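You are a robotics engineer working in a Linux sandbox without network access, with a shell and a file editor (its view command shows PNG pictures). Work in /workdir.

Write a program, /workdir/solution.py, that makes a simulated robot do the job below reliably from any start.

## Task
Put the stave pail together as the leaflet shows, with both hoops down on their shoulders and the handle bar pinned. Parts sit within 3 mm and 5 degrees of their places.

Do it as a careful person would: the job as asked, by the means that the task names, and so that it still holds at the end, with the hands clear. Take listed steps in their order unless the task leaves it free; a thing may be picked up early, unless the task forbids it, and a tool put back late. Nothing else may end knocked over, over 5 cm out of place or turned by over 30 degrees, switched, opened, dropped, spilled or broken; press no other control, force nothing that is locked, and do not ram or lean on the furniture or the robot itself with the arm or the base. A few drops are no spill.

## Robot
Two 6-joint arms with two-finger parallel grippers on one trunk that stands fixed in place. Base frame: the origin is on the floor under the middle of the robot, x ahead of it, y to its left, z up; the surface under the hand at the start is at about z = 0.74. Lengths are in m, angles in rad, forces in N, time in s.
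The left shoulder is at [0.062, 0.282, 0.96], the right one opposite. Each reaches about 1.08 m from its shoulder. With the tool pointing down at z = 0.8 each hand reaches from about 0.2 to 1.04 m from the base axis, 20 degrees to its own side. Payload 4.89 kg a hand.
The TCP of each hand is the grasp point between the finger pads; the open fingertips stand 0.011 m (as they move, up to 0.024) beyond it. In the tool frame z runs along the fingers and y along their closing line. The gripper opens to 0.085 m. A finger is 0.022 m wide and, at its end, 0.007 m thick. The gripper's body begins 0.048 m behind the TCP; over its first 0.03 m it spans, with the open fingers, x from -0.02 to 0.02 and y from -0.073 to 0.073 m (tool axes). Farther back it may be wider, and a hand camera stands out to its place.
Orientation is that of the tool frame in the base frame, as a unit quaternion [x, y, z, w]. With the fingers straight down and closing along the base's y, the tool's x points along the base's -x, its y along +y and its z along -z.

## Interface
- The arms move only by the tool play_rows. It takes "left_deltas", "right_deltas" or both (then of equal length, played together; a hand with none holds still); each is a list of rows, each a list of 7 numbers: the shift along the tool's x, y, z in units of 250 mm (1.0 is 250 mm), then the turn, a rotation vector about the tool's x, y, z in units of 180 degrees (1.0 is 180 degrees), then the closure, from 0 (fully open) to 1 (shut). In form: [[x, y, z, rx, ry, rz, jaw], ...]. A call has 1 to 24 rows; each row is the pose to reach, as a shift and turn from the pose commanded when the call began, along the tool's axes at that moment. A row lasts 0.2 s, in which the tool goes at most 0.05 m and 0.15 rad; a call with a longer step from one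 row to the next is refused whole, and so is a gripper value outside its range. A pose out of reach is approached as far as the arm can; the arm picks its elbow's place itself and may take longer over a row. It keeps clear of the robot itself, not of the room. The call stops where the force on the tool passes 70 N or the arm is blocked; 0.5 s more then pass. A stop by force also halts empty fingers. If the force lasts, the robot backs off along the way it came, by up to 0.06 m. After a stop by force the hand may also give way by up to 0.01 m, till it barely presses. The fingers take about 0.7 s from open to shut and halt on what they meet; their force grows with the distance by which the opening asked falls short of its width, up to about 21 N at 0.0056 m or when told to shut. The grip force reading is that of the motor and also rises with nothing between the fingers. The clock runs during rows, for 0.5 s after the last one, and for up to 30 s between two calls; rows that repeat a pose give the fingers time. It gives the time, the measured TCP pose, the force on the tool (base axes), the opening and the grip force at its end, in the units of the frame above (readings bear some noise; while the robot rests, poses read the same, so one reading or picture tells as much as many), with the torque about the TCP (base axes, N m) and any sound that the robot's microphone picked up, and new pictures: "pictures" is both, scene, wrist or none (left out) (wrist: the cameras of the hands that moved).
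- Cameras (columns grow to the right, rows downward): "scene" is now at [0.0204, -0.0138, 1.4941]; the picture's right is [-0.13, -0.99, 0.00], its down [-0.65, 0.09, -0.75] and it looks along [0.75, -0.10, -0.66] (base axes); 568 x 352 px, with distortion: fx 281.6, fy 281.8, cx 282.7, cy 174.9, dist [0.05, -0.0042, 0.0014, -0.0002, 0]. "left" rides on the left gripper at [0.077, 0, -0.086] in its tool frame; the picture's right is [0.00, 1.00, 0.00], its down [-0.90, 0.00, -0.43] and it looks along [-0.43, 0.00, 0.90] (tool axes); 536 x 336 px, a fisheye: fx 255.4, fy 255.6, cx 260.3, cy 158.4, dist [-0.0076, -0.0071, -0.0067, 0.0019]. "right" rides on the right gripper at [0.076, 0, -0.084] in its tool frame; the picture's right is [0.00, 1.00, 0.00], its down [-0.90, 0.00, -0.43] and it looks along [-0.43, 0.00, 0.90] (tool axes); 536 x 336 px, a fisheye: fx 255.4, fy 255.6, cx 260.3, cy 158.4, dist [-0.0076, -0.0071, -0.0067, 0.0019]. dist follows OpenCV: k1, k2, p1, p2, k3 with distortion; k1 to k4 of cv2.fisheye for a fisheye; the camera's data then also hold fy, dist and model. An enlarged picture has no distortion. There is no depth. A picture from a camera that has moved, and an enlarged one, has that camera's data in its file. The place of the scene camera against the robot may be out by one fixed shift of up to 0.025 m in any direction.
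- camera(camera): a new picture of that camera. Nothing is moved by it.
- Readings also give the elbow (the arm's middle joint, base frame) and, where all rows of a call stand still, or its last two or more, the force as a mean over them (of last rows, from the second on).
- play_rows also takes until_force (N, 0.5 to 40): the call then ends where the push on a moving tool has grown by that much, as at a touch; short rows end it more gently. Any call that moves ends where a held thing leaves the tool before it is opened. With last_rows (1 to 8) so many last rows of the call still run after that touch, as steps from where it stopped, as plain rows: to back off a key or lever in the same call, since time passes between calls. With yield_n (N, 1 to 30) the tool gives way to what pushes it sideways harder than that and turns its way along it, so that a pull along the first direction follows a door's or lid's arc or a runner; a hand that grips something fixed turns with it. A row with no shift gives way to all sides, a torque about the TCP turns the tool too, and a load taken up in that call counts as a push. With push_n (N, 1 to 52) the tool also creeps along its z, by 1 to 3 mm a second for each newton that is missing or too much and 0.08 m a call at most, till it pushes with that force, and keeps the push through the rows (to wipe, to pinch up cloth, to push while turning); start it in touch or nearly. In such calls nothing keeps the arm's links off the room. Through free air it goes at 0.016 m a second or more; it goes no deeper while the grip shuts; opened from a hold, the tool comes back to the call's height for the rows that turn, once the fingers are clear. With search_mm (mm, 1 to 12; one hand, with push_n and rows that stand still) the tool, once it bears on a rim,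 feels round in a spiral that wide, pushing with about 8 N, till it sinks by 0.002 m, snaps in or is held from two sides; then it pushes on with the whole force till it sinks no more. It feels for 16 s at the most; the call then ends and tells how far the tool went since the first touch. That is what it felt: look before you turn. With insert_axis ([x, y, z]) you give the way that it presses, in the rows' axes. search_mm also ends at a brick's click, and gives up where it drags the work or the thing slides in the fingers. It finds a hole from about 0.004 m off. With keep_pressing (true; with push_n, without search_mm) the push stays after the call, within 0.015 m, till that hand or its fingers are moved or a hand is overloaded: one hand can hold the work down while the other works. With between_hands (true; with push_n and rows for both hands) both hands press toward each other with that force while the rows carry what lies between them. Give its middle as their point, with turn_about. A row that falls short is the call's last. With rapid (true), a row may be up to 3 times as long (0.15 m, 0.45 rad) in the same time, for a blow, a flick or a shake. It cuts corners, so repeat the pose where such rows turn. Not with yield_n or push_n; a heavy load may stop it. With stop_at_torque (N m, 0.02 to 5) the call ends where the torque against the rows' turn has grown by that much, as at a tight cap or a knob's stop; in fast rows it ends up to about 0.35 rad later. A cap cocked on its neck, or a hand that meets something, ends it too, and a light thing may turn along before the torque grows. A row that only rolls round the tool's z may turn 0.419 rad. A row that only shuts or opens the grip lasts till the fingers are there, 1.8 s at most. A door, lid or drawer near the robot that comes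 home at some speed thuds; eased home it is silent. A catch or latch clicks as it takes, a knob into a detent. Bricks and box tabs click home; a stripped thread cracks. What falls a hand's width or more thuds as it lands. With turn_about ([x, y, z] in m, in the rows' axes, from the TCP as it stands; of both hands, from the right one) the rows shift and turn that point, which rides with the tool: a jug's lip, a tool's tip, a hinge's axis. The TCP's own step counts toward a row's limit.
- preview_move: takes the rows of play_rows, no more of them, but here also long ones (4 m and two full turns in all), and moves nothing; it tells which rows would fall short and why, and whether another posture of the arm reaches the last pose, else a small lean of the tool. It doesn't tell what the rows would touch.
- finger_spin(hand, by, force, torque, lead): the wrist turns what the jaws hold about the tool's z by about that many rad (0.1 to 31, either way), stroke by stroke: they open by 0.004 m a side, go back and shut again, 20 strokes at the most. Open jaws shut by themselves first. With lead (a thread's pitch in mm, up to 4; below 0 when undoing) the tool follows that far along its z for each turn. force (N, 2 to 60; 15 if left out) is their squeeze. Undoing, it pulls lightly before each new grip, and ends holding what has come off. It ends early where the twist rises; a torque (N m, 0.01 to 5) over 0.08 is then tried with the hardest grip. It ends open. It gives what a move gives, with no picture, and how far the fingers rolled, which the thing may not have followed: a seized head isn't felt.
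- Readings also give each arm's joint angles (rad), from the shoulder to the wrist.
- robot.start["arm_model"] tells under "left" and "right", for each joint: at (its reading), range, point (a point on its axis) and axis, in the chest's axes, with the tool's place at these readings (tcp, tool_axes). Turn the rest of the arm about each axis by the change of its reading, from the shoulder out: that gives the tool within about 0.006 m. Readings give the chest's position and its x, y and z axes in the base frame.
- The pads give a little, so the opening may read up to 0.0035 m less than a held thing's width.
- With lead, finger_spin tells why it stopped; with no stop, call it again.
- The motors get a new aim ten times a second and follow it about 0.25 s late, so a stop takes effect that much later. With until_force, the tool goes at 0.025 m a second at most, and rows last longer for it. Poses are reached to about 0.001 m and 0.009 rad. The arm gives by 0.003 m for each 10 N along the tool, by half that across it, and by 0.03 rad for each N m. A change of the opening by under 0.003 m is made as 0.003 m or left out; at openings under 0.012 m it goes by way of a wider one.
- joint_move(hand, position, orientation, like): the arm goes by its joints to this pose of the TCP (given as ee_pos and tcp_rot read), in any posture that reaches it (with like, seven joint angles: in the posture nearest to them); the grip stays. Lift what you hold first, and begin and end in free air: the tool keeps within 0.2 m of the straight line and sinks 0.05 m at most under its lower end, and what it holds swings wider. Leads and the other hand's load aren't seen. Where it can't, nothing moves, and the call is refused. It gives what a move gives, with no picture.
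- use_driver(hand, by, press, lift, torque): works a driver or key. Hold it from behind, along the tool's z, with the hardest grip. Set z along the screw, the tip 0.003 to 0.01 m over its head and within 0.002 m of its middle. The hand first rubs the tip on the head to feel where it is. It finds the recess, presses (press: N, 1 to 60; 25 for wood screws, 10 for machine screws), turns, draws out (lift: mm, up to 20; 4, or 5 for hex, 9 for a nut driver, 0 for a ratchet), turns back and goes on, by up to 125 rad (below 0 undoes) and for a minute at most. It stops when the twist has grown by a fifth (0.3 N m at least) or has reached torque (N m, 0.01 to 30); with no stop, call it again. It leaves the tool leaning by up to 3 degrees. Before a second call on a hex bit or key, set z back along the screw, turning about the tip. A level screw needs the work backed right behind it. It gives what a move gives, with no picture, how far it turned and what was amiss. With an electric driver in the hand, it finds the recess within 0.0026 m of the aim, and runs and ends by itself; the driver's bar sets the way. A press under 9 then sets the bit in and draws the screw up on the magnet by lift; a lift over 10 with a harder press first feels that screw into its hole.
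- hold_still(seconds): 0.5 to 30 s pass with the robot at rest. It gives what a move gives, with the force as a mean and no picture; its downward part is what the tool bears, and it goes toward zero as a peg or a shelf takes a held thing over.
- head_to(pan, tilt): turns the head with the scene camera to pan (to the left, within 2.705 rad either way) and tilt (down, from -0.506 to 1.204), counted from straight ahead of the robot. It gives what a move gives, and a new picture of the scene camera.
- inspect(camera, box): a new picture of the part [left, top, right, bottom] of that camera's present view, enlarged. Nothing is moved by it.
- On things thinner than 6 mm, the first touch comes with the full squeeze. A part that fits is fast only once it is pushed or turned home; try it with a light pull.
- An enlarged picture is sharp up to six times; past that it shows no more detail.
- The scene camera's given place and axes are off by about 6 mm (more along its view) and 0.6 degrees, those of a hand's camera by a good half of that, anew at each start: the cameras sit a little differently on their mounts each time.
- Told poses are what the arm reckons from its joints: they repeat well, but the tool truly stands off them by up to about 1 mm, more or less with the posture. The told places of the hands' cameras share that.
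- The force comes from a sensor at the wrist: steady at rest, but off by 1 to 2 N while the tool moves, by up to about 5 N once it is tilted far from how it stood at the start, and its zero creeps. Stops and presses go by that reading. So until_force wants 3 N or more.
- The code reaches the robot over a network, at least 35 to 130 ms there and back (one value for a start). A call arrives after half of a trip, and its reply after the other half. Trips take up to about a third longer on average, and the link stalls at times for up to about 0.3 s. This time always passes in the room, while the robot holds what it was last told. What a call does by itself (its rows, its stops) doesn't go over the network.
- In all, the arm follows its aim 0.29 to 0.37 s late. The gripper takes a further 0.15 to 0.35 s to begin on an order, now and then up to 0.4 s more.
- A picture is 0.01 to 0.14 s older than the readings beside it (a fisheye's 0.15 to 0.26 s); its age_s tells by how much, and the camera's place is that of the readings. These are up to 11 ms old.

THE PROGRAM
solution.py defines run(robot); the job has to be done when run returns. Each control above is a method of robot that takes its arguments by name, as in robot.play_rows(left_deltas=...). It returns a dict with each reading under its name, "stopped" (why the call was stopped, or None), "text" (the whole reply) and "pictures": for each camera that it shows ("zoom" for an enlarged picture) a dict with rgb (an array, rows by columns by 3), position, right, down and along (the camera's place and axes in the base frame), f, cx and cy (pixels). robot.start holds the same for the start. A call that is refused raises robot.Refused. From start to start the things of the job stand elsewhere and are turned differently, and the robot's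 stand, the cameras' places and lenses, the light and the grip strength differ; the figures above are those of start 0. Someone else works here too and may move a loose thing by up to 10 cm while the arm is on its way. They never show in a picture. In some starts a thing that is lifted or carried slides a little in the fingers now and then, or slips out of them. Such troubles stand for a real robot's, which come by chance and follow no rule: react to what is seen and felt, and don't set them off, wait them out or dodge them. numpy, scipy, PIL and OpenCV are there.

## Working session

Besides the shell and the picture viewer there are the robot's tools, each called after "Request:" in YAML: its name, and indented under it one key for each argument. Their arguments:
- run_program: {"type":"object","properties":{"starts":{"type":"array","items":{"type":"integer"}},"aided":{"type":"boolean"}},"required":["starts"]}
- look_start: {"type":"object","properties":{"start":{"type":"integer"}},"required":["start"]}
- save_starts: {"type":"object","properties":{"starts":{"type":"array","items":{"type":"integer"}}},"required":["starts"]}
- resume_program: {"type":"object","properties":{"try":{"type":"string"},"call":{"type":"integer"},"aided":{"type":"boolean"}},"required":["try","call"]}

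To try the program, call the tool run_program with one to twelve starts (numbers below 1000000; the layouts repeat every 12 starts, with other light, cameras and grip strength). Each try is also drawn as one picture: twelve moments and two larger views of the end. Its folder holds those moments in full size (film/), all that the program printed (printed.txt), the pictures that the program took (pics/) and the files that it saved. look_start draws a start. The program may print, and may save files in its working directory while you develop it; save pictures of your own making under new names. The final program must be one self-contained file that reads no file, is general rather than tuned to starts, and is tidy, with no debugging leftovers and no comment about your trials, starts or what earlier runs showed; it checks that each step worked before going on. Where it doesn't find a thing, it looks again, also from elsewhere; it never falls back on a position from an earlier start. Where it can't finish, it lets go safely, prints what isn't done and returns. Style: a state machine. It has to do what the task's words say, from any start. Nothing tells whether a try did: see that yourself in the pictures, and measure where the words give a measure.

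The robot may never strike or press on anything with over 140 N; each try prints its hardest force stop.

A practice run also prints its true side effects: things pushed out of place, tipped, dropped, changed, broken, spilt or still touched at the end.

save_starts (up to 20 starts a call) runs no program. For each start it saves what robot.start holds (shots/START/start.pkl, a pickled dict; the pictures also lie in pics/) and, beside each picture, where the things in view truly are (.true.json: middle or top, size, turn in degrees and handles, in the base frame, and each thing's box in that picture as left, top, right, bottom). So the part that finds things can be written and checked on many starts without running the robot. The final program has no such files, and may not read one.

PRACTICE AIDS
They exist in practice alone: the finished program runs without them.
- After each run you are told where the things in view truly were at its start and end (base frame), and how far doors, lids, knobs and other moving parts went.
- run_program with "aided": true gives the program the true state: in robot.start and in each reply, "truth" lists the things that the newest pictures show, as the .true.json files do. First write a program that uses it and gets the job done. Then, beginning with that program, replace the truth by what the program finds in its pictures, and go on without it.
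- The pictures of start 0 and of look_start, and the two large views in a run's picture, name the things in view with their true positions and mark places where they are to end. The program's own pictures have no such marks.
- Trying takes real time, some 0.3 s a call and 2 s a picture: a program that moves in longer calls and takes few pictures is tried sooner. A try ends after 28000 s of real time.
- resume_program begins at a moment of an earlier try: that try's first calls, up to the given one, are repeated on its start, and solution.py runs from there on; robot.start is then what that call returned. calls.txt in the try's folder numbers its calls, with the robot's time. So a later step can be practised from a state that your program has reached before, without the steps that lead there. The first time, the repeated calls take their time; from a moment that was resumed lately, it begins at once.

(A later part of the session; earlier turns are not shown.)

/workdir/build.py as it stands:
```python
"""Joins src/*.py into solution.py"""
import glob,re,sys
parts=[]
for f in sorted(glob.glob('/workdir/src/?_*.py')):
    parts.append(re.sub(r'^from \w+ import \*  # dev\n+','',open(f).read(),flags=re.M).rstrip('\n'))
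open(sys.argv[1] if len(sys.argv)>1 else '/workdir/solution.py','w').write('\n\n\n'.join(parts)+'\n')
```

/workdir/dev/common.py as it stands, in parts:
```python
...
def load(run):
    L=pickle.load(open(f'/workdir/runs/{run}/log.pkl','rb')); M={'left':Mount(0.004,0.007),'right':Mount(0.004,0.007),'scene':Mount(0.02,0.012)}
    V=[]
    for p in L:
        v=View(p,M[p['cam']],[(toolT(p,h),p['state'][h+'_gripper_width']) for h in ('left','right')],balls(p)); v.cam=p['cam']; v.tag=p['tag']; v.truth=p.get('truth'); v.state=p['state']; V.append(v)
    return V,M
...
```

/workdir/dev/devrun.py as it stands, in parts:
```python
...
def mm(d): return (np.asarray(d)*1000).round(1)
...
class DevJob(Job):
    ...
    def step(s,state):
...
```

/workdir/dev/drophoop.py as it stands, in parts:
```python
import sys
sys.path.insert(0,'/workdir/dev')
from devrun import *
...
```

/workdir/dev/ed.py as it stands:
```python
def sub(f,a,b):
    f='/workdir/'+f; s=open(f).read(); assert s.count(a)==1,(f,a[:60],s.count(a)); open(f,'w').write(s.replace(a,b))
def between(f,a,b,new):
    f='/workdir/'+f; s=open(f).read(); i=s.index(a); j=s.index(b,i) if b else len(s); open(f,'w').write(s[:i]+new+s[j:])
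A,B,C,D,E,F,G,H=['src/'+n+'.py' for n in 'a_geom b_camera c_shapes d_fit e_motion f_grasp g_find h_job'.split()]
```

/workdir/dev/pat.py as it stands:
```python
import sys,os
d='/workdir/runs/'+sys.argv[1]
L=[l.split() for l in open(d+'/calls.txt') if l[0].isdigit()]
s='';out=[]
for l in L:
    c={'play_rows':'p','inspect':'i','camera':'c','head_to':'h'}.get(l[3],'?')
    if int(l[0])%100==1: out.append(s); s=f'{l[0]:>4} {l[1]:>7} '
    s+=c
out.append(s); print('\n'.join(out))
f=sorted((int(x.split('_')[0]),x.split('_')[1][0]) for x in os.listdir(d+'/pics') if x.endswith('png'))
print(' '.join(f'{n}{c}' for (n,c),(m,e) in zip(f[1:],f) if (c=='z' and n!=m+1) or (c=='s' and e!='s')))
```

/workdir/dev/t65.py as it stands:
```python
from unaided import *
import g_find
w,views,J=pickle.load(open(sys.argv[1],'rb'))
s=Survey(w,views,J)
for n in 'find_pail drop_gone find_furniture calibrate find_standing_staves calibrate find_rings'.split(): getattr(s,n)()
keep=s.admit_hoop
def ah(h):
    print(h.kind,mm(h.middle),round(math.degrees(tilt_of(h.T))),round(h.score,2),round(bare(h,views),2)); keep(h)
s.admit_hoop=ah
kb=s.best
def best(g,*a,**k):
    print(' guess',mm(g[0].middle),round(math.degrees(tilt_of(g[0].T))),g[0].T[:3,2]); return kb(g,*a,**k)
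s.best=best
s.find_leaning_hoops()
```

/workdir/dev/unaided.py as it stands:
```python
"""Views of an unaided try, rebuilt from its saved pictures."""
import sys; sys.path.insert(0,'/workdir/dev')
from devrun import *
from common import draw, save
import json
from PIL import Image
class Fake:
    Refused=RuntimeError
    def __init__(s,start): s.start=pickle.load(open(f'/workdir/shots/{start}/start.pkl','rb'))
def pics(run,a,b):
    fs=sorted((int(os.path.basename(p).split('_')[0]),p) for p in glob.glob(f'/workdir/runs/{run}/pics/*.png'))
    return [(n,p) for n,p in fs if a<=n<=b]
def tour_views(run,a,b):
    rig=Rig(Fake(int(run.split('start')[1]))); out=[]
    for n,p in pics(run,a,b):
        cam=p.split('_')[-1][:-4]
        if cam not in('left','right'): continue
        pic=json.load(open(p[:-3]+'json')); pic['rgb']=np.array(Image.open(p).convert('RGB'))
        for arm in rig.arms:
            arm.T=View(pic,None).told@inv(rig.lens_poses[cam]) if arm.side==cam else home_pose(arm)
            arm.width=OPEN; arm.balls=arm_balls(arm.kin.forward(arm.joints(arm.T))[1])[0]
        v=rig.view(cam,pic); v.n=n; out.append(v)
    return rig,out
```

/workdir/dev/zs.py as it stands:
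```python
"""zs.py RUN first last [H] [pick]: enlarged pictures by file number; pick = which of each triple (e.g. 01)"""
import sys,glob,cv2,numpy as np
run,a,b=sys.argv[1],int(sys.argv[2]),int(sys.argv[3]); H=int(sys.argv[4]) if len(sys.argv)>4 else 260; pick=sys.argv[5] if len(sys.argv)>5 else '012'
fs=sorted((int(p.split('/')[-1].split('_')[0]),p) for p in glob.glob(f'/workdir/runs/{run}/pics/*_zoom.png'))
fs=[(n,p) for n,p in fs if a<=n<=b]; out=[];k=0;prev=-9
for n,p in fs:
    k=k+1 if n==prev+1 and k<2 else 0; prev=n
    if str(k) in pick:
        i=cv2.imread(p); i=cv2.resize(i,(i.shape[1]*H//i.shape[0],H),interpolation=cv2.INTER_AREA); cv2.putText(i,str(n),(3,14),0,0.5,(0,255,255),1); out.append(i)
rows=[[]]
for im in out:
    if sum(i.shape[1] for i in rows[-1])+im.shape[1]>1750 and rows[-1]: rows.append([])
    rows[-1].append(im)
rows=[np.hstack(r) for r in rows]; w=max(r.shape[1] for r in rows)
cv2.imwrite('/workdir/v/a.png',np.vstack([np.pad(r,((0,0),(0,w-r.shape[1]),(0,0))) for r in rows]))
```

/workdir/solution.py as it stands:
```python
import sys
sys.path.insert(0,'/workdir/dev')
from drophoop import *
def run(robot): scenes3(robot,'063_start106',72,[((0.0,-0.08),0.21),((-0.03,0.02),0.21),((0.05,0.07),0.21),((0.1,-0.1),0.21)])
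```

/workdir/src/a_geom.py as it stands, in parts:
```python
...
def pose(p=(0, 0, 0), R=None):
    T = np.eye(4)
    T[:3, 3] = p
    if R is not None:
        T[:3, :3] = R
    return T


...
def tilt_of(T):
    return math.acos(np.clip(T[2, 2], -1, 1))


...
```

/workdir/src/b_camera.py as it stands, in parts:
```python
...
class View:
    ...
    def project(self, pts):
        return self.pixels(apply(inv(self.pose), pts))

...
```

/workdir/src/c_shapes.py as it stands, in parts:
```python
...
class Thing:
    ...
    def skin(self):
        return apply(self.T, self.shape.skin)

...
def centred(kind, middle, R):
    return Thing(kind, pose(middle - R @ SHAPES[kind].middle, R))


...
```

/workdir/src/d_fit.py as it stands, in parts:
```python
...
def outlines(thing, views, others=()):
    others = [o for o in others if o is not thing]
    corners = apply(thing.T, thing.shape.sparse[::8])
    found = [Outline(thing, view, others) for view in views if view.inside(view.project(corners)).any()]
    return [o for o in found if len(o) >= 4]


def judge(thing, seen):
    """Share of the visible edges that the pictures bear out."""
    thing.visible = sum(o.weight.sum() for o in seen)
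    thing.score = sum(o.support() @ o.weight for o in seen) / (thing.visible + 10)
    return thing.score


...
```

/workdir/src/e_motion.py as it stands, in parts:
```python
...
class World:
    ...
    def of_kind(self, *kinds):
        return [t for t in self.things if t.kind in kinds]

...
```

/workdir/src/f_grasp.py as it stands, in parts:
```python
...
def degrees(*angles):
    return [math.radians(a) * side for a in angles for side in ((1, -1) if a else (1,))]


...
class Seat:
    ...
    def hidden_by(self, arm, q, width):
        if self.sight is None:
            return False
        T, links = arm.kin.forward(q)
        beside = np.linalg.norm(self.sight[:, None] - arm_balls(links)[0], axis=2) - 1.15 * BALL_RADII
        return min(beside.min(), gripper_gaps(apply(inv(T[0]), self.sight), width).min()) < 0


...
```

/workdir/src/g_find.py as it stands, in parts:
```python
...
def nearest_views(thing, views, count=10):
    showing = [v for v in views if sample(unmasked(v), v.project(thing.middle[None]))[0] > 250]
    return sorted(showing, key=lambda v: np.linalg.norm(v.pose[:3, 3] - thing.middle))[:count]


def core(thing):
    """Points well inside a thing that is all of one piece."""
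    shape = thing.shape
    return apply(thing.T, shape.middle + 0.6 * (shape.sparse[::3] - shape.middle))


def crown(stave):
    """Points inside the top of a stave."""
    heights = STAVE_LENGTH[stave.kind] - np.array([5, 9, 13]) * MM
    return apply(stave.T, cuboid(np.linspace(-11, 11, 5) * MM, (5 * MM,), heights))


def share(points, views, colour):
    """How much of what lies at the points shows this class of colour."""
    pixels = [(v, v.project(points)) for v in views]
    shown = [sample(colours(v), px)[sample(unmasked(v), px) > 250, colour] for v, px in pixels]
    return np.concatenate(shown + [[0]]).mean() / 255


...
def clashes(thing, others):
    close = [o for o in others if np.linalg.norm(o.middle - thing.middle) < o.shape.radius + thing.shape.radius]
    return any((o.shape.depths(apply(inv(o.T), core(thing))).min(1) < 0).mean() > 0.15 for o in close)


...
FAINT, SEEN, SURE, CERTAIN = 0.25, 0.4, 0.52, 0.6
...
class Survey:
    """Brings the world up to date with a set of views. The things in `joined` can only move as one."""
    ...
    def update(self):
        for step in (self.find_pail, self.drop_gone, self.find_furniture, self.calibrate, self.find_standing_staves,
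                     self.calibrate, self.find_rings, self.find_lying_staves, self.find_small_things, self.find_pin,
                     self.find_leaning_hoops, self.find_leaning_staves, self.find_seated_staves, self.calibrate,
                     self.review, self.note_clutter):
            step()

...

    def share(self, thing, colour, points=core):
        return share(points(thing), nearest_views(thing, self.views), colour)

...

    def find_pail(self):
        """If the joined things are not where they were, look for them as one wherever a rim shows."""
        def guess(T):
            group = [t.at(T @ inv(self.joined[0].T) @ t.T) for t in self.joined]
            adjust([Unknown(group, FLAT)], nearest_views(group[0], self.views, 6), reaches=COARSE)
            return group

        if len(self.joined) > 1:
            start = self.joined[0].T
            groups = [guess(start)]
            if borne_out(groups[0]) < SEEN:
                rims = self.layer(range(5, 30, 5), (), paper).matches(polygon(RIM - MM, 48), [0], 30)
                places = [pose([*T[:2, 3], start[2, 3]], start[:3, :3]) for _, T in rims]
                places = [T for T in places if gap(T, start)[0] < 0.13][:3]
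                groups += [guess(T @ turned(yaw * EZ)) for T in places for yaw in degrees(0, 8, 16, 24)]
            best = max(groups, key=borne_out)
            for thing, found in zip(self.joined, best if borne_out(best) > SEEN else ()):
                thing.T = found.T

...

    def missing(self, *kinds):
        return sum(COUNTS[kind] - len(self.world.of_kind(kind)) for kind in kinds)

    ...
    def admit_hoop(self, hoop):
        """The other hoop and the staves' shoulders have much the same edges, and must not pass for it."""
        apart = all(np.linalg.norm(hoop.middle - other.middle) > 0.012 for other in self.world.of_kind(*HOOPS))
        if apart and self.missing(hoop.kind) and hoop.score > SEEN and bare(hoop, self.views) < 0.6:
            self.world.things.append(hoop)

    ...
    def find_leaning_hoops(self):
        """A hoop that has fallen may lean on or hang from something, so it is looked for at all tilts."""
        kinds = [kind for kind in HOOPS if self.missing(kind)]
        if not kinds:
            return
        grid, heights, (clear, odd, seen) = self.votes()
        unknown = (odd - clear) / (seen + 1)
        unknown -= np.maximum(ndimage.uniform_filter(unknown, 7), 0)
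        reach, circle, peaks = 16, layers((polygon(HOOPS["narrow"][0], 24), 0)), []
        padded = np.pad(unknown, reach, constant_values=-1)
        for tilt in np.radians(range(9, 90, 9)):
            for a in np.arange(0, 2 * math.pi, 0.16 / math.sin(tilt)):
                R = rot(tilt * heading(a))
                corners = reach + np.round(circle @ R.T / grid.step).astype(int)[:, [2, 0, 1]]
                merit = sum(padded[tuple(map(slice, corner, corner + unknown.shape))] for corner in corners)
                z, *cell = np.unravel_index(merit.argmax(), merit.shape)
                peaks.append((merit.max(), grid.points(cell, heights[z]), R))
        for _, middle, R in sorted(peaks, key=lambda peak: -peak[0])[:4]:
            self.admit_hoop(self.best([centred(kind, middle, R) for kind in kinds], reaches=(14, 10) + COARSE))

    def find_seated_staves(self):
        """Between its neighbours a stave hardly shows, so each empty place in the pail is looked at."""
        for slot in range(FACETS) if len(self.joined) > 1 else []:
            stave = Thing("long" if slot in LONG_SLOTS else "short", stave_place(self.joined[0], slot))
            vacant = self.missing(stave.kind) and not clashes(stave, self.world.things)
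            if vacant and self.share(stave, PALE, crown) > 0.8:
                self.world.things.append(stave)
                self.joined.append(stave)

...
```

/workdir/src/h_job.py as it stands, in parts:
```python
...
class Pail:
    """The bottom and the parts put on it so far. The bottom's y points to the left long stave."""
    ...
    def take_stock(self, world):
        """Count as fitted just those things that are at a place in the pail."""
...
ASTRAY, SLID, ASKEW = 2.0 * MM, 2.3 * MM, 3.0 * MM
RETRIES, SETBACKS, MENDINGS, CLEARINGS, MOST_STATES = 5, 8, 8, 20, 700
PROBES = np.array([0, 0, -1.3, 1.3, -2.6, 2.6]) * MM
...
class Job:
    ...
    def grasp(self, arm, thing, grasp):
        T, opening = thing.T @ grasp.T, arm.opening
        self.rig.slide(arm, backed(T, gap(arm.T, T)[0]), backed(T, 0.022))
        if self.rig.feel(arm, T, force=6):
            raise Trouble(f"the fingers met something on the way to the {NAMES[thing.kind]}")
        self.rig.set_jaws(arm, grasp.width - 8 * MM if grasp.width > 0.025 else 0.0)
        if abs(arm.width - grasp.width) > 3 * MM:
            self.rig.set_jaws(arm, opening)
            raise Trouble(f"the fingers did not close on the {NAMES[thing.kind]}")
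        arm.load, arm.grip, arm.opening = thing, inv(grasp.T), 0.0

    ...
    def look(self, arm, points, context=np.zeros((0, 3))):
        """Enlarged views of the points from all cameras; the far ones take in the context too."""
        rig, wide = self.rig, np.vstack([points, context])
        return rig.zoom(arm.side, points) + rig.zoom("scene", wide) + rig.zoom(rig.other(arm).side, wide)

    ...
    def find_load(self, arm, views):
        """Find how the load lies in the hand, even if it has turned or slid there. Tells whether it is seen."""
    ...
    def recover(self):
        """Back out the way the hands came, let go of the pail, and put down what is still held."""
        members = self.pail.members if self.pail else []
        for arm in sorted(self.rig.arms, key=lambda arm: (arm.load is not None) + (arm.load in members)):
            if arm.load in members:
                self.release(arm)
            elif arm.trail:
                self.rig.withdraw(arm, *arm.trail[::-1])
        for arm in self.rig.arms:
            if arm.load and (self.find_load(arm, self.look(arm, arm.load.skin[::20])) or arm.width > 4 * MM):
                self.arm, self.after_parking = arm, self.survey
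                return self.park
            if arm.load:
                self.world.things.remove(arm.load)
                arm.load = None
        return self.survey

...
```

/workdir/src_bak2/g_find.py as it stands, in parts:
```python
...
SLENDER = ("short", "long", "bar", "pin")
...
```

```bash
cd /workdir; python build.py; cut -c1-300 runs/065_start106/log.txt | sed "s/'rack'.*'leaflet'//"
```

```text
[72] t=0 cpu=0 pick right narrow [ 0.577 -0.298  0.746] final=True cost=0.8 along=[ 0. -0. -1.] closing=[ 0.26  0.97 -0.  ] z=30 open=22 park=False
   closed 80 2.8 [-0.4  0.   0.4]
DROPPED (0.0, -0.08) [('wide hoop', [0.689, 0.016, 0.808], 0), ('narrow hoop', [0.676, -0.052, 0.817], 75)]
[88] t=683 cpu=1 survey 
   found {'bottom': [0.66], 'wide': [0.5], 'narrow': [0.72], 'short': [0.47, 0.52, 0.52, 0.49, 0.51, 0.44, 0.32, 0.45, 0.44], 'long': [0.77, 0.44], 'bar': [0.83], 'pin': [0.0], : [0.27]} 2071 [0, 6, 8, 9, 10, 11, 1, 2, 3, 5, 'wide'] [-5.8  8.5  0.5 -8.
   OFF [('short', [0.722, -0.046, 0.814], 1, 37), ('short', [0.631, -0.015, 0.814], 6, 6)]
[211] t=920 cpu=85 clear_site 
[211] t=920 cpu=85 pick right narrow [ 0.675 -0.051  0.815] final=True cost=2.0 along=[-0.   -0.34 -0.94] closing=[-1.  0.  0.] z=33 open=22 park=True
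   closed 219 3.2 [-1.7  0.2  1.9]
[223] t=935 cpu=86 park 
   stop 228 stopped in row 7 (right hand): touch; the commanded pose now lies on the row's line, as fa r [-0.8  0.   1. ] [ 0.6023 -0.3295  0.7715]
[232] t=952 cpu=87 clear_site 
[232] t=952 cpu=88 pick left short [ 0.636 -0.012  0.814] final=True cost=0.2 along=[ 0.  0. -1.] closing=[-0. -1. -0.] z=117 open=30 park=True
!! TROUBLE [237] pick: the short stave is not where it should be [30.8, 22.8]
   OFF [('short', [0.616, 0.023, 0.814], 0, 4), ('short', [0.721, -0.046, 0.814], 0, 38), ('short', [0.624, -0.014, 0.814], 0, 8), ('short', [0.648, -0.042, 0.814], 0, 4), ('long', [0.683, -0.054, 0.843], 0, 4), ('short', [0.628, 0.058, 0.814], 0, 4)]
[237] t=960 cpu=88 recover 
[237] t=960 cpu=88 survey 
   found {'bottom': [0.79], 'wide': [0.57], 'narrow': [0.83], 'short': [0.37, 0.47, 0.56, 0.72, 0.53, 0.5, 0.59, 0.52, 0.21, 0.41], 'long': [0.76, 0.67], 'bar': [0.82], 'pin': [0.0], : [0.22]} 1884 [0, 6, 7, 8, 9, 10, 11, 1, 2, 3, 5, 'wide'] [-5.8  7.8
   OFF [('short', [0.624, -0.014, 0.814], 0, 14)]
[302] t=1080 cpu=123 clear_site 
[302] t=1080 cpu=124 inspect 
   stray {0: 0.9, 6: 0.5, 7: 0.4, 8: 0.6, 9: 0.3, 10: 0.3, 11: 1.4, 1: 0.2, 2: 0.4, 3: 0.6, 5: 0.6, 'wide': 0.2} min score (0.45, 41, '9') {'wide': 0.7}
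   OFF [('short', [0.624, -0.014, 0.814], 0, 14)]
[305] t=1080 cpu=125 choose 
!! TROUBLE [305] choose: no short stave can be reached [85.2, 85.2]
   OFF [('short', [0.624, -0.014, 0.814], 0, 14)]
[305] t=1080 cpu=125 recover 
[305] t=1080 cpu=125 survey 
   found {'bottom': [0.82], 'wide': [0.56], 'narrow': [0.82], 'short': [0.36, 0.54, 0.63, 0.72, 0.53, 0.48, 0.58, 0.52, 0.43, 0.5], 'long': [0.86, 0.68], 'bar': [0.83], 'pin': [0.0], : [0.23]} 1896 [0, 6, 7, 8, 9, 10, 11, 1, 2, 3, 4, 5, 'wide'] [-6.7  
[370] t=1201 cpu=167 clear_site 
[370] t=1201 cpu=168 inspect 
   stray {0: 1.0, 6: 0.6, 7: 0.5, 8: 0.6, 9: 0.3, 10: 0.3, 11: 1.4, 1: 0.2, 2: 0.5, 3: 0.8, 4: 0.6, 5: 0.8, 'wide': 0.5} min score (0.42, 41, '9') {'wide': 0.68}
   truth [('pail', [0.688, 0.018, 0.754], 0), ('long', [0.692, 0.089, 0.843], 0), ('long', [0.683, -0.054, 0.843], 0), ('wide', [0.688, 0.018, 0.808], 0)]
[373] t=1201 cpu=169 choose 
[373] t=1201 cpu=172 pick right narrow [ 0.588 -0.407  0.746] final=True cost=0.8 along=[ 0.  0. -1.] closing=[-0.97  0.26 -0.  ] z=30 open=22 park=False
   closed 380 3.2 [ 0.4 -0.3  0.3]
DROPPED (-0.03, 0.02) [('wide hoop', [0.688, 0.019, 0.809], 0), ('narrow hoop', [0.656, 0.041, 0.842], 52)]
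[387] t=1229 cpu=173 survey 
   found {'bottom': [0.71], 'wide': [0.54], 'narrow': [0.44], 'short': [0.3, 0.49, 0.16, 0.33, 0.37, 0.25, 0.22, 0.34, 0.25], 'long': [0.42, 0.62], 'bar': [0.78], 'pin': [0.0], : [0.25]} 2055 [0, 6, 7, 8, 9, 10, 1, 2, 3, 4, 5, 'wide'] [-4.7 10.   0.4 -
   OFF [('short', [0.724, 0.073, 0.814], 7, 35), ('short', [0.753, 0.049, 0.814], 1, 3), ('short', [0.625, -0.011, 0.815], 3, 4), ('short', [0.651, -0.038, 0.814], 5, 5), ('narrow', [0.656, 0.041, 0.842], 52, 7)]
[510] t=1468 cpu=283 clear_site 
[510] t=1468 cpu=284 pick left narrow [0.66  0.038 0.838] final=True cost=0.5 along=[ 0.  0. -1.] closing=[-0.5   0.87 -0.  ] z=30 open=22 park=True
   closed 518 3.2 [ 0.  -2.9  1.1]
!! TROUBLE [522] pick: the narrow hoop is not seen in the hand [3.2, 85.2]
   OFF [('short', [0.726, 0.075, 0.814], 2, 35), ('narrow', [0.653, 0.044, 0.987], 48, 17)]
[522] t=1484 cpu=285 recover 
[525] t=1484 cpu=286 survey 
   SOUND 529 ['heard: thud, thud']
   found {'bottom': [0.79], 'wide': [0.76], 'narrow': [0.34], 'short': [0.34, 0.56, 0.48, 0.49, 0.41, 0.42, 0.35, 0.39, 0.53, 0.16], 'long': [0.45, 0.67], 'bar': [0.85], 'pin': [0.0], : [0.25]} 1877 [0, 6, 7, 8, 9, 10, 11, 1, 2, 3, 4, 5, 'wide'] [-5.8 
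   OFF [('short', [0.726, 0.075, 0.814], 2, 4)]
[590] t=1606 cpu=326 clear_site 
[590] t=1606 cpu=326 inspect 
   stray {0: 0.4, 6: 0.7, 7: 1.2, 8: 1.1, 9: 0.8, 10: 0.5, 11: 3.4, 1: 0.7, 2: 1.2, 3: 1.2, 4: 1.6, 5: 3.7, 'wide': 0.7} min score (0.47, 86, '8') {'wide': 0.73}
   truth [('pail', [0.688, 0.018, 0.754], 0), ('long', [0.692, 0.09, 0.843], 0), ('long', [0.684, -0.054, 0.843], 0), ('wide', [0.688, 0.018, 0.808], 0)]
[593] t=1606 cpu=328 straighten slot 5
   closed 601 10.4 [ 0.2 -1.1  0.7]
[604] t=1627 cpu=329 inspect 
   stray {0: 0.8, 6: 0.5, 7: 0.4, 8: 1.0, 9: 1.5, 10: 0.9, 11: 4.1, 1: 0.6, 2: 0.6, 3: 0.7, 4: 1.2, 5: 2.8, 'wide': 0.1} min score (0.32, 51, '8') {'wide': 0.7}
   truth [('pail', [0.688, 0.018, 0.754], 0), ('long', [0.692, 0.09, 0.843], 1), ('long', [0.684, -0.054, 0.843], 0), ('wide', [0.687, 0.018, 0.808], 0)]
[607] t=1627 cpu=331 straighten slot 11
   closed 615 10.4 [-0.4 -0.2 -0.9]
[618] t=1644 cpu=333 inspect 
   stray {0: 0.2, 6: 0.9, 7: 0.8, 8: 1.0, 9: 0.7, 10: 1.0, 11: 0.8, 1: 0.3, 2: 0.5, 3: 1.7, 4: 1.3, 5: 3.9, 'wide': 0.1} min score (0.31, 72, '8') {'wide': 0.69}
   truth [('pail', [0.688, 0.018, 0.754], 0), ('long', [0.692, 0.089, 0.843], 0), ('long', [0.684, -0.055, 0.843], 1), ('wide', [0.687, 0.018, 0.808], 0)]
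[621] t=1644 cpu=335 straighten slot 5
   closed 629 10.4 [-0.3 -0.7  0.3]
[632] t=1660 cpu=336 inspect 
   stray {0: 0.2, 6: 1.8, 7: 0.8, 8: 1.4, 9: 2.0, 10: 1.9, 11: 1.2, 1: 0.6, 2: 0.6, 3: 1.3, 4: 0.7, 5: 1.0, 'wide': 0.4} min score (0.32, 44, '8') {'wide': 0.71}
   truth [('pail', [0.688, 0.018, 0.754], 0), ('long', [0.692, 0.089, 0.843], 0), ('long', [0.684, -0.056, 0.843], 1), ('wide', [0.687, 0.017, 0.808], 0)]
[635] t=1660 cpu=338 choose 
[635] t=1660 cpu=340 pick left narrow [0.497 0.501 0.747] final=True cost=0.8 along=[ 0.  0. -1.] closing=[-0.26  0.97 -0.  ] z=30 open=22 park=False
   closed 642 2.4 [-0.1  0.2 -0.7]
DROPPED (0.05, 0.07) [('wide hoop', [0.687, 0.018, 0.808], 0), ('narrow hoop', [0.728, 0.078, 0.816], 73)]
[649] t=1686 cpu=340 survey 
   found {'bottom': [0.7], 'wide': [0.44], 'narrow': [0.7], 'short': [0.36, 0.06, 0.58, 0.48, 0.42, 0.48, 0.52, 0.32, 0.4], 'long': [0.22, 0.19], 'bar': [0.8], 'pin': [0.01], : [0.28]} 2049 [0, 6, 7, 8, 9, 11, 2, 3, 4, 5, 'wide'] [-5.2  8.  -0.5 -9.  -
   OFF [('short', [0.66, 0.073, 0.814], 11, 5), ('short', [0.753, 0.05, 0.814], 0, 35), ('long', [0.694, 0.091, 0.843], 1, 3)]
[772] t=1923 cpu=438 clear_site 
[772] t=1923 cpu=438 pick left narrow [0.727 0.078 0.814] final=True cost=2.0 along=[ 0.    0.34 -0.94] closing=[-1. -0. -0.] z=33 open=22 park=True
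   closed 780 2.8 [0.1 0.2 0.1]
[784] t=1937 cpu=439 park 
   stop 789 stopped in row 7 (left hand): touch; the commanded pose now lies on the row's line, as far l [ 0.4 -1.2  0.5] [0.5745 0.3895 0.772 ]
[794] t=1954 cpu=440 clear_site 
[794] t=1954 cpu=440 choose 
!! TROUBLE [794] choose: no short stave can be reached [22.8, 85.2]
   OFF [('short', [0.66, 0.073, 0.814], 11, 5), ('short', [0.753, 0.05, 0.814], 0, 35), ('long', [0.694, 0.091, 0.843], 1, 3), ('narrow', [0.588, 0.465, 0.747], 0, 4)]
[794] t=1954 cpu=440 recover 
[794] t=1954 cpu=440 survey 
   found {'bottom': [0.75], 'wide': [0.54], 'narrow': [0.71], 'short': [0.36, 0.2, 0.43, 0.52, 0.32, 0.45, 0.47, 0.52, 0.56, 0.51], 'long': [0.33, 0.21], 'bar': [0.76], 'pin': [0.0], : [0.29]} 2063 [0, 6, 7, 8, 9, 10, 11, 2, 3, 4, 5, 'wide'] [-6.4 11.5 
   OFF [('short', [0.66, 0.073, 0.814], 11, 9), ('long', [0.694, 0.091, 0.843], 1, 4), ('short', [0.76, 0.013, 0.814], 0, 3)]
[917] t=2192 cpu=535 clear_site 
[917] t=2192 cpu=536 pick right short [0.664 0.064 0.814] final=True cost=1.5 along=[ 0.26  0.   -0.97] closing=[0. 1. 0.] z=119 open=30 park=True
   closed 925 13.2 [-1.9  3.6  1.2]
[929] t=2208 cpu=536 park 
   stop 933 stopped in row 7 (right hand): touch; the commanded pose now lies on the row's line, as fa r [ 0.1 -0.2  0.6] [ 0.5875 -0.2575  0.8595]
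[938] t=2220 cpu=537 clear_site 
[938] t=2220 cpu=537 inspect 
   stray {0: 2.4, 6: 0.3, 7: 0.5, 8: 1.0, 9: 0.8, 10: 1.6, 11: 0.8, 2: 0.2, 3: 2.2, 4: 1.1, 5: 0.2, 'wide': 0.7} min score (0.27, 42, '9') {'wide': 0.65}
   OFF [('short', [0.731, 0.075, 0.814], 0, 3), ('short', [0.624, -0.018, 0.814], 0, 4), ('short', [0.626, 0.053, 0.814], 0, 5)]
[941] t=2220 cpu=538 spread 
[962] t=2256 cpu=541 inspect 
   stray {0: 2.3, 6: 0.3, 7: 0.7, 8: 0.7, 9: 1.5, 10: 1.7, 11: 1.6, 2: 3.9, 3: 2.2, 4: 1.5, 5: 0.5, 'wide': 0.1} min score (0.38, 82, '10') {'wide': 0.63}
[965] t=2256 cpu=542 straighten slot 2
   closed 973 10.4 [ 0.  -0.1 -0.2]
[976] t=2274 cpu=543 inspect 
   stray {0: 2.3, 6: 0.3, 7: 1.2, 8: 1.7, 9: 1.6, 10: 0.7, 11: 0.5, 2: 1.4, 3: 0.4, 4: 0.8, 5: 0.2, 'wide': 0.2} min score (0.23, 56, '7') {'wide': 0.63}
   OFF [('short', [0.731, 0.075, 0.814], 0, 4), ('short', [0.754, 0.047, 0.814], 0, 3), ('short', [0.616, 0.018, 0.814], 0, 3)]
[979] t=2274 cpu=544 spread 
[1000] t=2312 cpu=547 inspect 
   stray {0: 2.3, 6: 0.6, 7: 0.5, 8: 0.4, 9: 1.6, 10: 1.8, 11: 1.6, 2: 1.9, 3: 2.8, 4: 1.3, 5: 0.5, 'wide': 0.1} min score (0.36, 80, '10') {'wide': 0.63}
[1003] t=2312 cpu=548 straighten slot 3
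   closed 1011 10.4 [-0.4  0.4  0.3]
[1014] t=2330 cpu=549 inspect 
   stray {0: 1.7, 6: 0.9, 7: 0.9, 8: 1.6, 9: 1.5, 10: 1.4, 11: 1.1, 2: 1.8, 3: 2.0, 4: 0.6, 5: 0.5, 'wide': 0.4} min score (0.4, 36, '10') {'wide': 0.69}
[1017] t=2330 cpu=550 choose 
[1017] t=2330 cpu=550 pick right short [ 0.59  -0.255  0.8  ] final=True cost=0.6 along=[ 0.26  0.   -0.97] closing=[0. 1. 0.] z=119 open=30 park=False
   closed 1025 10.4 [ 0.2 -0.2  0.3]
   SOUND 1030 ['heard: thud']
DROPPED (0.1, -0.1) [('wide hoop', [0.687, 0.017, 0.808], 0), ('narrow hoop', [0.588, 0.465, 0.747], 0)]
[1032] t=2352 cpu=551 survey 
   found {'bottom': [0.74], 'wide': [0.73], 'narrow': [0.7], 'short': [0.37, 0.57, 0.78, 0.61, 0.58, 0.13, 0.53, 0.5, 0.64, 0.64], 'long': [0.77, 0.64], 'bar': [0.81], 'pin': [0.0], : [0.32]} 1893 [0, 6, 7, 8, 9, 10, 11, 2, 3, 4, 5, 'wide'] [-7.5  8.3 
[1097] t=2468 cpu=581 clear_site 
[1097] t=2468 cpu=581 inspect 
   stray {0: 1.7, 6: 0.6, 7: 0.5, 8: 0.9, 9: 1.4, 10: 1.5, 11: 0.9, 2: 1.8, 3: 1.9, 4: 1.4, 5: 1.3, 'wide': 0.3} min score (0.4, 86, '8') {'wide': 0.73}
[1100] t=2468 cpu=582 choose 
[1100] t=2468 cpu=583 pick right short [ 0.876 -0.101  0.746] final=False cost=5.4 along=[0.   0.97 0.26] closing=[1. 0. 0.] z=49 open=60 park=False
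[1112] t=2485 cpu=583 hand_over 
   closed 1121 10.4 [-0.5 -1.3  1.1]
END
```

```bash
cd /workdir; grep -h -A1 " drag " runs/*/log.txt | grep closed | awk '{print $3}' | sort -n | uniq -c; echo hoops; grep -h -A1 "pick .* \(wide\|narrow\) " runs/*/log.txt | grep closed | awk '{print $3}' | sort -n | uniq -c;  echo draw; grep -h -A4 " draw " runs/*/log.txt | grep closed | awk '{print $3}' | sort -n | uniq -c; grep -h "TROUBLE.*left the tool" runs/*/log.txt | cut -c1-200 | tail -20
```

```text
     32 0.0
hoops
      1 2.4
      4 2.8
      6 3.2
draw
      1 3.2
      1 3.3
      1 3.5
      3 4.0
      1 4.1
!! TROUBLE [660] park: stopped in row 24 (left hand): the held thing left the tool; the commanded pose is now the measured one [0.0, 19.2]
!! TROUBLE [746] carry: stopped in row 5 (right hand): the held thing left the tool; the commanded pose is now the measured one [19.2, 0.0]
!! TROUBLE [78] park: stopped in row 15 (left hand): the held thing left the tool; the commanded pose is now the measured one [0.0, 85.3]
!! TROUBLE [100] park: stopped in row 1 (left hand): the held thing left the tool; the commanded pose is now the measured one [0.0, 61.1]
```

```bash
cd /workdir; cat > /tmp/e7.py <<'E'
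import sys; sys.path.insert(0,'/workdir/dev')
from ed import *
sub(G,'''def share(points, views, colour):
    """How much of what lies at the points shows this class of colour."""
    pixels = [(v, v.project(points)) for v in views]
''','''def share(points, views, colour, screens=()):
    """How much of what lies at the points shows this class of colour, where the screens don't hide it."""
    pixels = [(v, v.project(points)[~hidden_by(screens, v.pose[:3, 3], points, 3 * MM)]) for v in views]
''')
sub(G,'''for v, px in pixels]
''','''for v, px in pixels if len(px)]
''')
between(G,'    def share(self, thing, colour, points=core):','    def find_pail(self):','''    def share(self, thing, colour):
        return share(core(thing), nearest_views(thing, self.views), colour)

    def crown_share(self, stave):
        fallen = [hoop for hoop in self.world.of_kind(*HOOPS) if hoop not in self.joined]
        return share(crown(stave), nearest_views(stave, self.views), PALE, fallen)

    def is_there(self, thing):
        judge(thing, outlines(thing, nearest_views(thing, self.views), self.world.things))
        if thing.kind in STAVE_LENGTH and thing in self.joined:
            return True
        least = SURE if thing.kind in SLENDER and thing not in self.joined else FAINT
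        return thing.visible < 60 or thing.score > least

''')
sub(G,'''    def missing(self, *kinds):''','''    def drop_unseated(self):
        """The staves of the pail are told by their colour, once the hoops that may hide them are known."""
        for stave in self.world.of_kind(*STAVE_LENGTH):
            if stave in self.joined and stave.visible >= 60 and self.crown_share(stave) < 0.65:
                self.world.things.remove(stave)

    def missing(self, *kinds):''')
sub(G,'''            vacant = self.missing(stave.kind) and not clashes(stave, self.world.things)
            if vacant and self.share(stave, PALE, crown) > 0.8:
''','''            if self.missing(stave.kind) and not clashes(stave, self.world.things) and self.crown_share(stave) > 0.8:
''')
between(G,'        for step in (self.find_pail','            step()','''        for step in (self.find_pail, self.drop_gone, self.find_furniture, self.calibrate, self.find_standing_staves,
                     self.calibrate, self.find_rings, self.find_leaning_hoops, self.drop_unseated,
                     self.find_lying_staves, self.find_small_things, self.find_pin, self.find_leaning_staves,
                     self.find_seated_staves, self.calibrate, self.review, self.note_clutter):
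''')
sub(H,'''        if abs(arm.width - grasp.width) > 3 * MM:''','''        if abs(arm.width - grasp.width) > 3 * MM or arm.width < EMPTY:''')
sub(H,'''            if arm.load and (self.find_load(arm, self.look(arm, arm.load.skin[::20])) or arm.width > 4 * MM):
                self.arm''','''            if arm.load and arm.width >= EMPTY:
                self.find_load(arm, self.look(arm, arm.load.skin[::20]))
                self.arm''')
sub(H,'''RETRIES, SETBACKS,''','''EMPTY = 1.0 * MM                                     # shut jaws that read less than this hold nothing
RETRIES, SETBACKS,''')
E
python /tmp/e7.py; awk 'length>120' src/*.py; grep -n "def recover" -A22 src/h_job.py; grep -h "TROUBLE" runs/*/log.txt | grep -v "no short\|not where\|did not close\|met something" | cut -c1-220 | tail -40
```

```text
759:    def recover(self):
760-        """Back out the way the hands came, let go of the pail, and put down what is still held."""
761-        members = self.pail.members if self.pail else []
762-        for arm in sorted(self.rig.arms, key=lambda arm: (arm.load is not None) + (arm.load in members)):
763-            if arm.load in members:
764-                self.release(arm)
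765-            elif arm.trail:
766-                self.rig.withdraw(arm, *arm.trail[::-1])
767-        for arm in self.rig.arms:
768-            if arm.load and arm.width >= EMPTY:
769-                self.find_load(arm, self.look(arm, arm.load.skin[::20]))
770-                self.arm, self.after_parking = arm, self.survey
771-                return self.park
772-            if arm.load:
773-                self.world.things.remove(arm.load)
774-                arm.load = None
775-        return self.survey
776-
777-    def finish(self):
778-        self.go_home()
779-        return self.report()
780-
781-    def abandon(self):
!! TROUBLE [475] choose: no pin can be reached [38.7, 47.5]
!! TROUBLE [540] choose: no pin can be reached [84.7, 85.1]
!! TROUBLE [605] choose: no pin can be reached [84.7, 85.1]
!! TROUBLE [668] choose: no pin can be reached [84.7, 85.1]
!! TROUBLE [733] choose: no pin can be reached [84.7, 85.1]
!! TROUBLE [798] choose: no pin can be reached [84.7, 85.1]
!! TROUBLE [863] choose: no pin can be reached [84.7, 85.1]
!! TROUBLE [412] lay_hoop: the hoop meets the long staves [40.0, 3.1]
!! TROUBLE [572] set_pin: the pin stops short [38.7, 13.5]
!! TROUBLE [669] set_pin: the pin stops short [85.3, 13.5]
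!! TROUBLE [744] choose: no pin can be reached [85.3, 85.3]
!! TROUBLE [830] set_pin: the pin stops short [85.3, 13.5]
!! TROUBLE [905] choose: no pin can be reached [85.3, 85.3]
!! TROUBLE [968] choose: no pin can be reached [85.3, 85.3]
!! TROUBLE [1054] set_pin: the pin stops short [85.3, 13.5]
!! TROUBLE [120] set_stave: the stave stops short of the groove's floor [10.5, 50.8]
!! TROUBLE [414] carry: the short stave has shifted in the hand [10.5, 18.7]
!! TROUBLE [541] carry: the short stave has shifted in the hand [10.5, 85.3]
!! TROUBLE [669] carry: the short stave has shifted in the hand [10.5, 85.3]
!! TROUBLE [801] set_stave: the stave is not down in the groove [10.5, 85.3]
!! TROUBLE [233] carry: the short stave can't be fitted as it is held [10.4, 50.3]
!! TROUBLE [333] carry: the short stave has shifted in the hand [10.4, 85.1]
!! TROUBLE [402] carry: the short stave can't be fitted as it is held [10.4, 85.1]
!! TROUBLE [464] carry: the short stave can't be fitted as it is held [10.0, 85.1]
!! TROUBLE [660] park: stopped in row 24 (left hand): the held thing left the tool; the commanded pose is now the measured one [0.0, 19.2]
!! TROUBLE [551] inspect: a short stave is not in its place [19.2, 19.2]
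!! TROUBLE [700] carry: the handle bar can't be fitted as it is held [30.0, 40.0]
!! TROUBLE [335] set_stave: the stave is not down in the groove [27.5, 10.2]
!! TROUBLE [507] set_stave: the short stave is not seen in the hand [10.2, 19.2]
!! TROUBLE [606] carry: the short stave can't be fitted as it is held [10.2, 85.1]
!! TROUBLE [746] carry: stopped in row 5 (right hand): the held thing left the tool; the commanded pose is now the measured one [19.2, 0.0]
!! TROUBLE [93] drag: the fingers do not come down on the short stave [0.0, 85.3]
!! TROUBLE [357] drag: the fingers do not come down on the short stave [0.0, 84.9]
!! TROUBLE [78] park: stopped in row 15 (left hand): the held thing left the tool; the commanded pose is now the measured one [0.0, 85.3]
!! TROUBLE [100] park: stopped in row 1 (left hand): the held thing left the tool; the commanded pose is now the measured one [0.0, 61.1]
!! TROUBLE [522] pick: the narrow hoop is not seen in the hand [3.2, 85.2]
```

```bash
cd /workdir/dev; cat > t67.py <<'E'
from unaided import *
for f in sys.argv[1:]:
    w,views,J=pickle.load(open(f,'rb'))
    s=Survey(w,views,J); t=time.time(); s.update()
    P=Pail(w.of_kind('bottom')[0]); P.take_stock(w)
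    print(f[-30:],round(time.time()-t),len(J)-1,list(P.parts),[(t.kind,mm(t.middle).round().astype(int).tolist(),round(math.degrees(tilt_of(t.T))),round(float(t.score),2)) for t in w.things if t not in P.members and t.kind in('short','long','wide','narrow')],flush=True)
E
ls ../runs/065_start106/survey*; (python t67.py ../runs/065_start106/survey_{0148,0447,0709}.pkl ../runs/063_start106/survey_0148.pkl & python t67.py ../runs/064_start106/survey_{0148,0495}.pkl s121.pkl ../runs/063_start106/survey_0389.pkl; wait)
```

```text
../runs/065_start106/survey_0148.pkl
../runs/065_start106/survey_0206.pkl
../runs/065_start106/survey_0297.pkl
../runs/065_start106/survey_0365.pkl
../runs/065_start106/survey_0447.pkl
../runs/065_start106/survey_0505.pkl
../runs/065_start106/survey_0585.pkl
../runs/065_start106/survey_0709.pkl
../runs/065_start106/survey_0767.pkl
../runs/065_start106/survey_0854.pkl
../runs/065_start106/survey_0912.pkl
../runs/065_start106/survey_1092.pkl
s/064_start106/survey_0148.pkl 29 13 [0, 6, 7, 8, 9, 10, 11, 1, 2, 3, 4, 5, 'wide'] [('narrow', [677, -51, 815], 77, 0.78)]
s/065_start106/survey_0148.pkl 30 13 [0, 6, 7, 8, 9, 10, 11, 1, 2, 3, 4, 5, 'wide'] [('narrow', [675, -51, 815], 76, 0.77)]
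s/064_start106/survey_0495.pkl 55 12 [0, 6, 7, 8, 9, 10, 11, 1, 2, 3, 4, 5, 'wide'] [('narrow', [588, -408, 747], 1, 0.74)]
s/065_start106/survey_0447.pkl 72 13 [0, 6, 7, 8, 9, 10, 1, 2, 3, 4, 5, 'wide'] [('narrow', [660, 38, 837], 46, 0.5)]
s121.pkl 37 13 [0, 6, 7, 8, 9, 10, 11, 1, 2, 3, 4, 5, 'wide'] [('narrow', [764, -257, 757], 8, 0.47)]
s/065_start106/survey_0709.pkl 89 13 [0, 6, 7, 8, 9, 10, 11, 2, 3, 4, 5, 'wide'] [('narrow', [726, 79, 814], 73, 0.78)]
s/063_start106/survey_0389.pkl 72 13 [0, 6, 7, 8, 9, 10, 11, 1, 2, 3, 4, 5, 'wide'] []
s/063_start106/survey_0148.pkl 57 13 [0, 6, 7, 8, 9, 10, 11, 1, 2, 3, 4, 5, 'wide'] [('narrow', [595, 16, 813], 67, 0.83)]
```

```bash
cd /workdir; cat > /tmp/e8.py <<'E'
import sys; sys.path.insert(0,'/workdir/dev')
from ed import *
sub(G,'''        for _, middle, R in sorted(peaks, key=lambda peak: -peak[0])[:4]:
            self.admit_hoop(self.best([centred(kind, middle, R) for kind in kinds], reaches=(14, 10) + COARSE))
''','''        finds = [self.best([centred(kind, middle, R) for kind in kinds], reaches=(14, 10) + COARSE)
                 for _, middle, R in sorted(peaks, key=lambda peak: -peak[0])[:10]]
        for hoop in sorted(finds, key=lambda hoop: -hoop.score):
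            self.admit_hoop(hoop)
''')
E
python /tmp/e8.py; cd dev; python t67.py ../runs/065_start106/survey_0447.pkl;  python t65.py ../runs/065_start106/survey_0447.pkl
```

```text
s/065_start106/survey_0447.pkl 34 13 [0, 6, 7, 8, 9, 10, 1, 2, 3, 4, 5, 'wide'] [('narrow', [656, 42, 840], 53, 0.76)]
 guess [1055. -500.  812.] 54 [ 0.     -0.809   0.5878]
 guess [665.  35. 837.] 36 [-0.4752  0.3459  0.809 ]
 guess [660.  40. 847.] 45 [-0.5674  0.422   0.7071]
 guess [655.  45. 842.] 54 [-0.5881  0.5556  0.5878]
 guess [1060. -495.  802.] 45 [ 0.1586 -0.6891  0.7071]
 guess [1055. -505.  817.] 63 [ 0.    -0.891  0.454]
 guess [1060. -500.  812.] 54 [ 0.159  -0.7932  0.5878]
 guess [1055. -525.  822.] 81 [-0.1255 -0.9797  0.1564]
 guess [665.  35. 832.] 36 [-0.3647  0.461   0.809 ]
 guess [670.  30. 832.] 27 [-0.3045  0.3367  0.891 ]
narrow [655.7  41.8 840.4] 53 0.72 0.07
narrow [659.7  37.7 837.3] 46 0.57 0.54
narrow [659.6  37.7 837.2] 46 0.57 0.54
narrow [659.7  37.7 837.3] 46 0.57 0.52
narrow [665.4  31.2 837. ] 36 0.33 0.62
narrow [1058.5 -495.3  801.8] 46 0.19 0.32
narrow [1052.5 -494.5  818.5] 57 0.17 0.25
narrow [1053.5 -494.7  816.6] 52 0.17 0.29
narrow [1055.1 -501.3  817.8] 61 0.16 0.22
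narrow [1055.4 -525.   825.1] 81 0.16 0.21
```

```bash
cd /workdir; cat runs/061_start114/printed.txt runs/061_start120/printed.txt; python dev/zs.py 061_start114 185 600 300 0; python dev/pat.py 061_start120
```

```text
pick: the fingers did not close on the short stave
pick: the fingers did not close on the short stave
pick: the fingers did not close on the short stave
pick: the fingers did not close on the short stave
pick: the fingers did not close on the short stave
The pail is together.
pick: the short stave is not where it should be
drag: the fingers do not come down on the handle bar
Once more: the pin has shifted in the hand
The pail is together.

   1     1.1 hcppcpcpcpcpcpcpcpcpcpcppcpcpcppcpcpcpcpcpcpcpcpcpcppcpcpcpphciiipppiiippppppppcpcpcpcpcpcpcpcpcpcpp
 101   172.2 cpcpcppcpcpcpcpcpcpcpcpcpcppcpcpcpphciiippiiippppiiipppppppiipppiiippppppppcpcpcpcpcpcpcpcpcpcppcpcp
 201   343.0 cppcpcpcpcpcpcpcpcpcpcppcpcpcpphciiippiiippppiiipiiippppiiippiiippppiiippiiippppppiiipiiippppiiippii
 301   506.2 ippppiipiiippppiiippiiippppiiipiiippppiiippiippppiipiiippppiiippiiippppiiippiiippppiiippiiippppiiipp
 401   648.5 iiippppiiippiiippppiiipiiippppiiippiiippppiiipiiippppiiipppiiippppiiippiiippppiiippiiippppcpcpcpcpcp
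 501   780.2 cpcpcpcpcppcpcpcppcpcpcpcpcpcpcpcpcpcppcpcpcpphciiippiiippppiiippiiippppppiipiiippppiiipppiiippppppp
 601   968.3 pcpcpcpcpcpcpcpcpcpcppcpcpcppcpcpcpcpcpcpcpcpcpcppcpcpcpphciiippiiippppiiipppiiippppppiiipiiippppiii
 701  1141.7 ppiiippppiiipiiippiiipppiiippiiippppiipiiippiiipppiiipppiiipppppppcpcpcpcpcpcpcpcpcpcppcpcpcppcpcpcp
 801  1277.0 cpcpcpcpcpcpcppcpcpcpphciiipppiiippppppppcpcpcpcpcpcpcpcpcpcppcpcpcppcpcpcpcpcpcpcpcpcpcppcpcpcpphci
 901  1482.7 iipppiiippppppppcpcpcpcpcpcpcpcpcpcppcpcpcppcpcpcpcpcpcpcpcpcpcppcpcpcphciiipppiiippppppppcpcpcpcpcp
1001  1655.9 cpcpcpcpcppcpcpcppcpcpcpcpcpcpcpcpcpcppcpcpcphciiipppiiippppppppcpcpcpcpcpcpcpcpcpcppcpcpcppcpcpcpcp
1101  1838.7 cpcpcpcpcpcppcpcpcpphciiiiiippiiippppiiipppiiippppppiiippiiippiiipppppiiippppiiipppppiiippiippppiipp
1201  2027.2 iiipiiippiiippiiippiiippiipp
0s 73s 82z 158s 165z 173z 184z 189z 261s 268z 275z 279z 287z 292z 299z 305z 314z 318z 326z 331z 338z 342z 349z 354z 362z 366z 373z 378z 385z 388z 395z 400z 408z 413z 420z 425z 433z 438z 445z 450z 457z 462z 469z 474z 481z 485z 493z 499z 506z 511z 518z 521z 524z 589s 596z 603z 608z 617z 620z 628z 634z 703s 710z 717z 723z 732z 736z 743z 749z 756z 760z 765z 771z 776z 783z 786z 791z 797z 804z 871s 879z 947s 955z 1022s 1030z 1097s 1105z 1173s 1183z 1190z 1196z 1205z 1210z 1215z 1223z 1230z 1238z 1244z 1250z 1254z 1258z 1263z 1268z 1273z 1278z
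```

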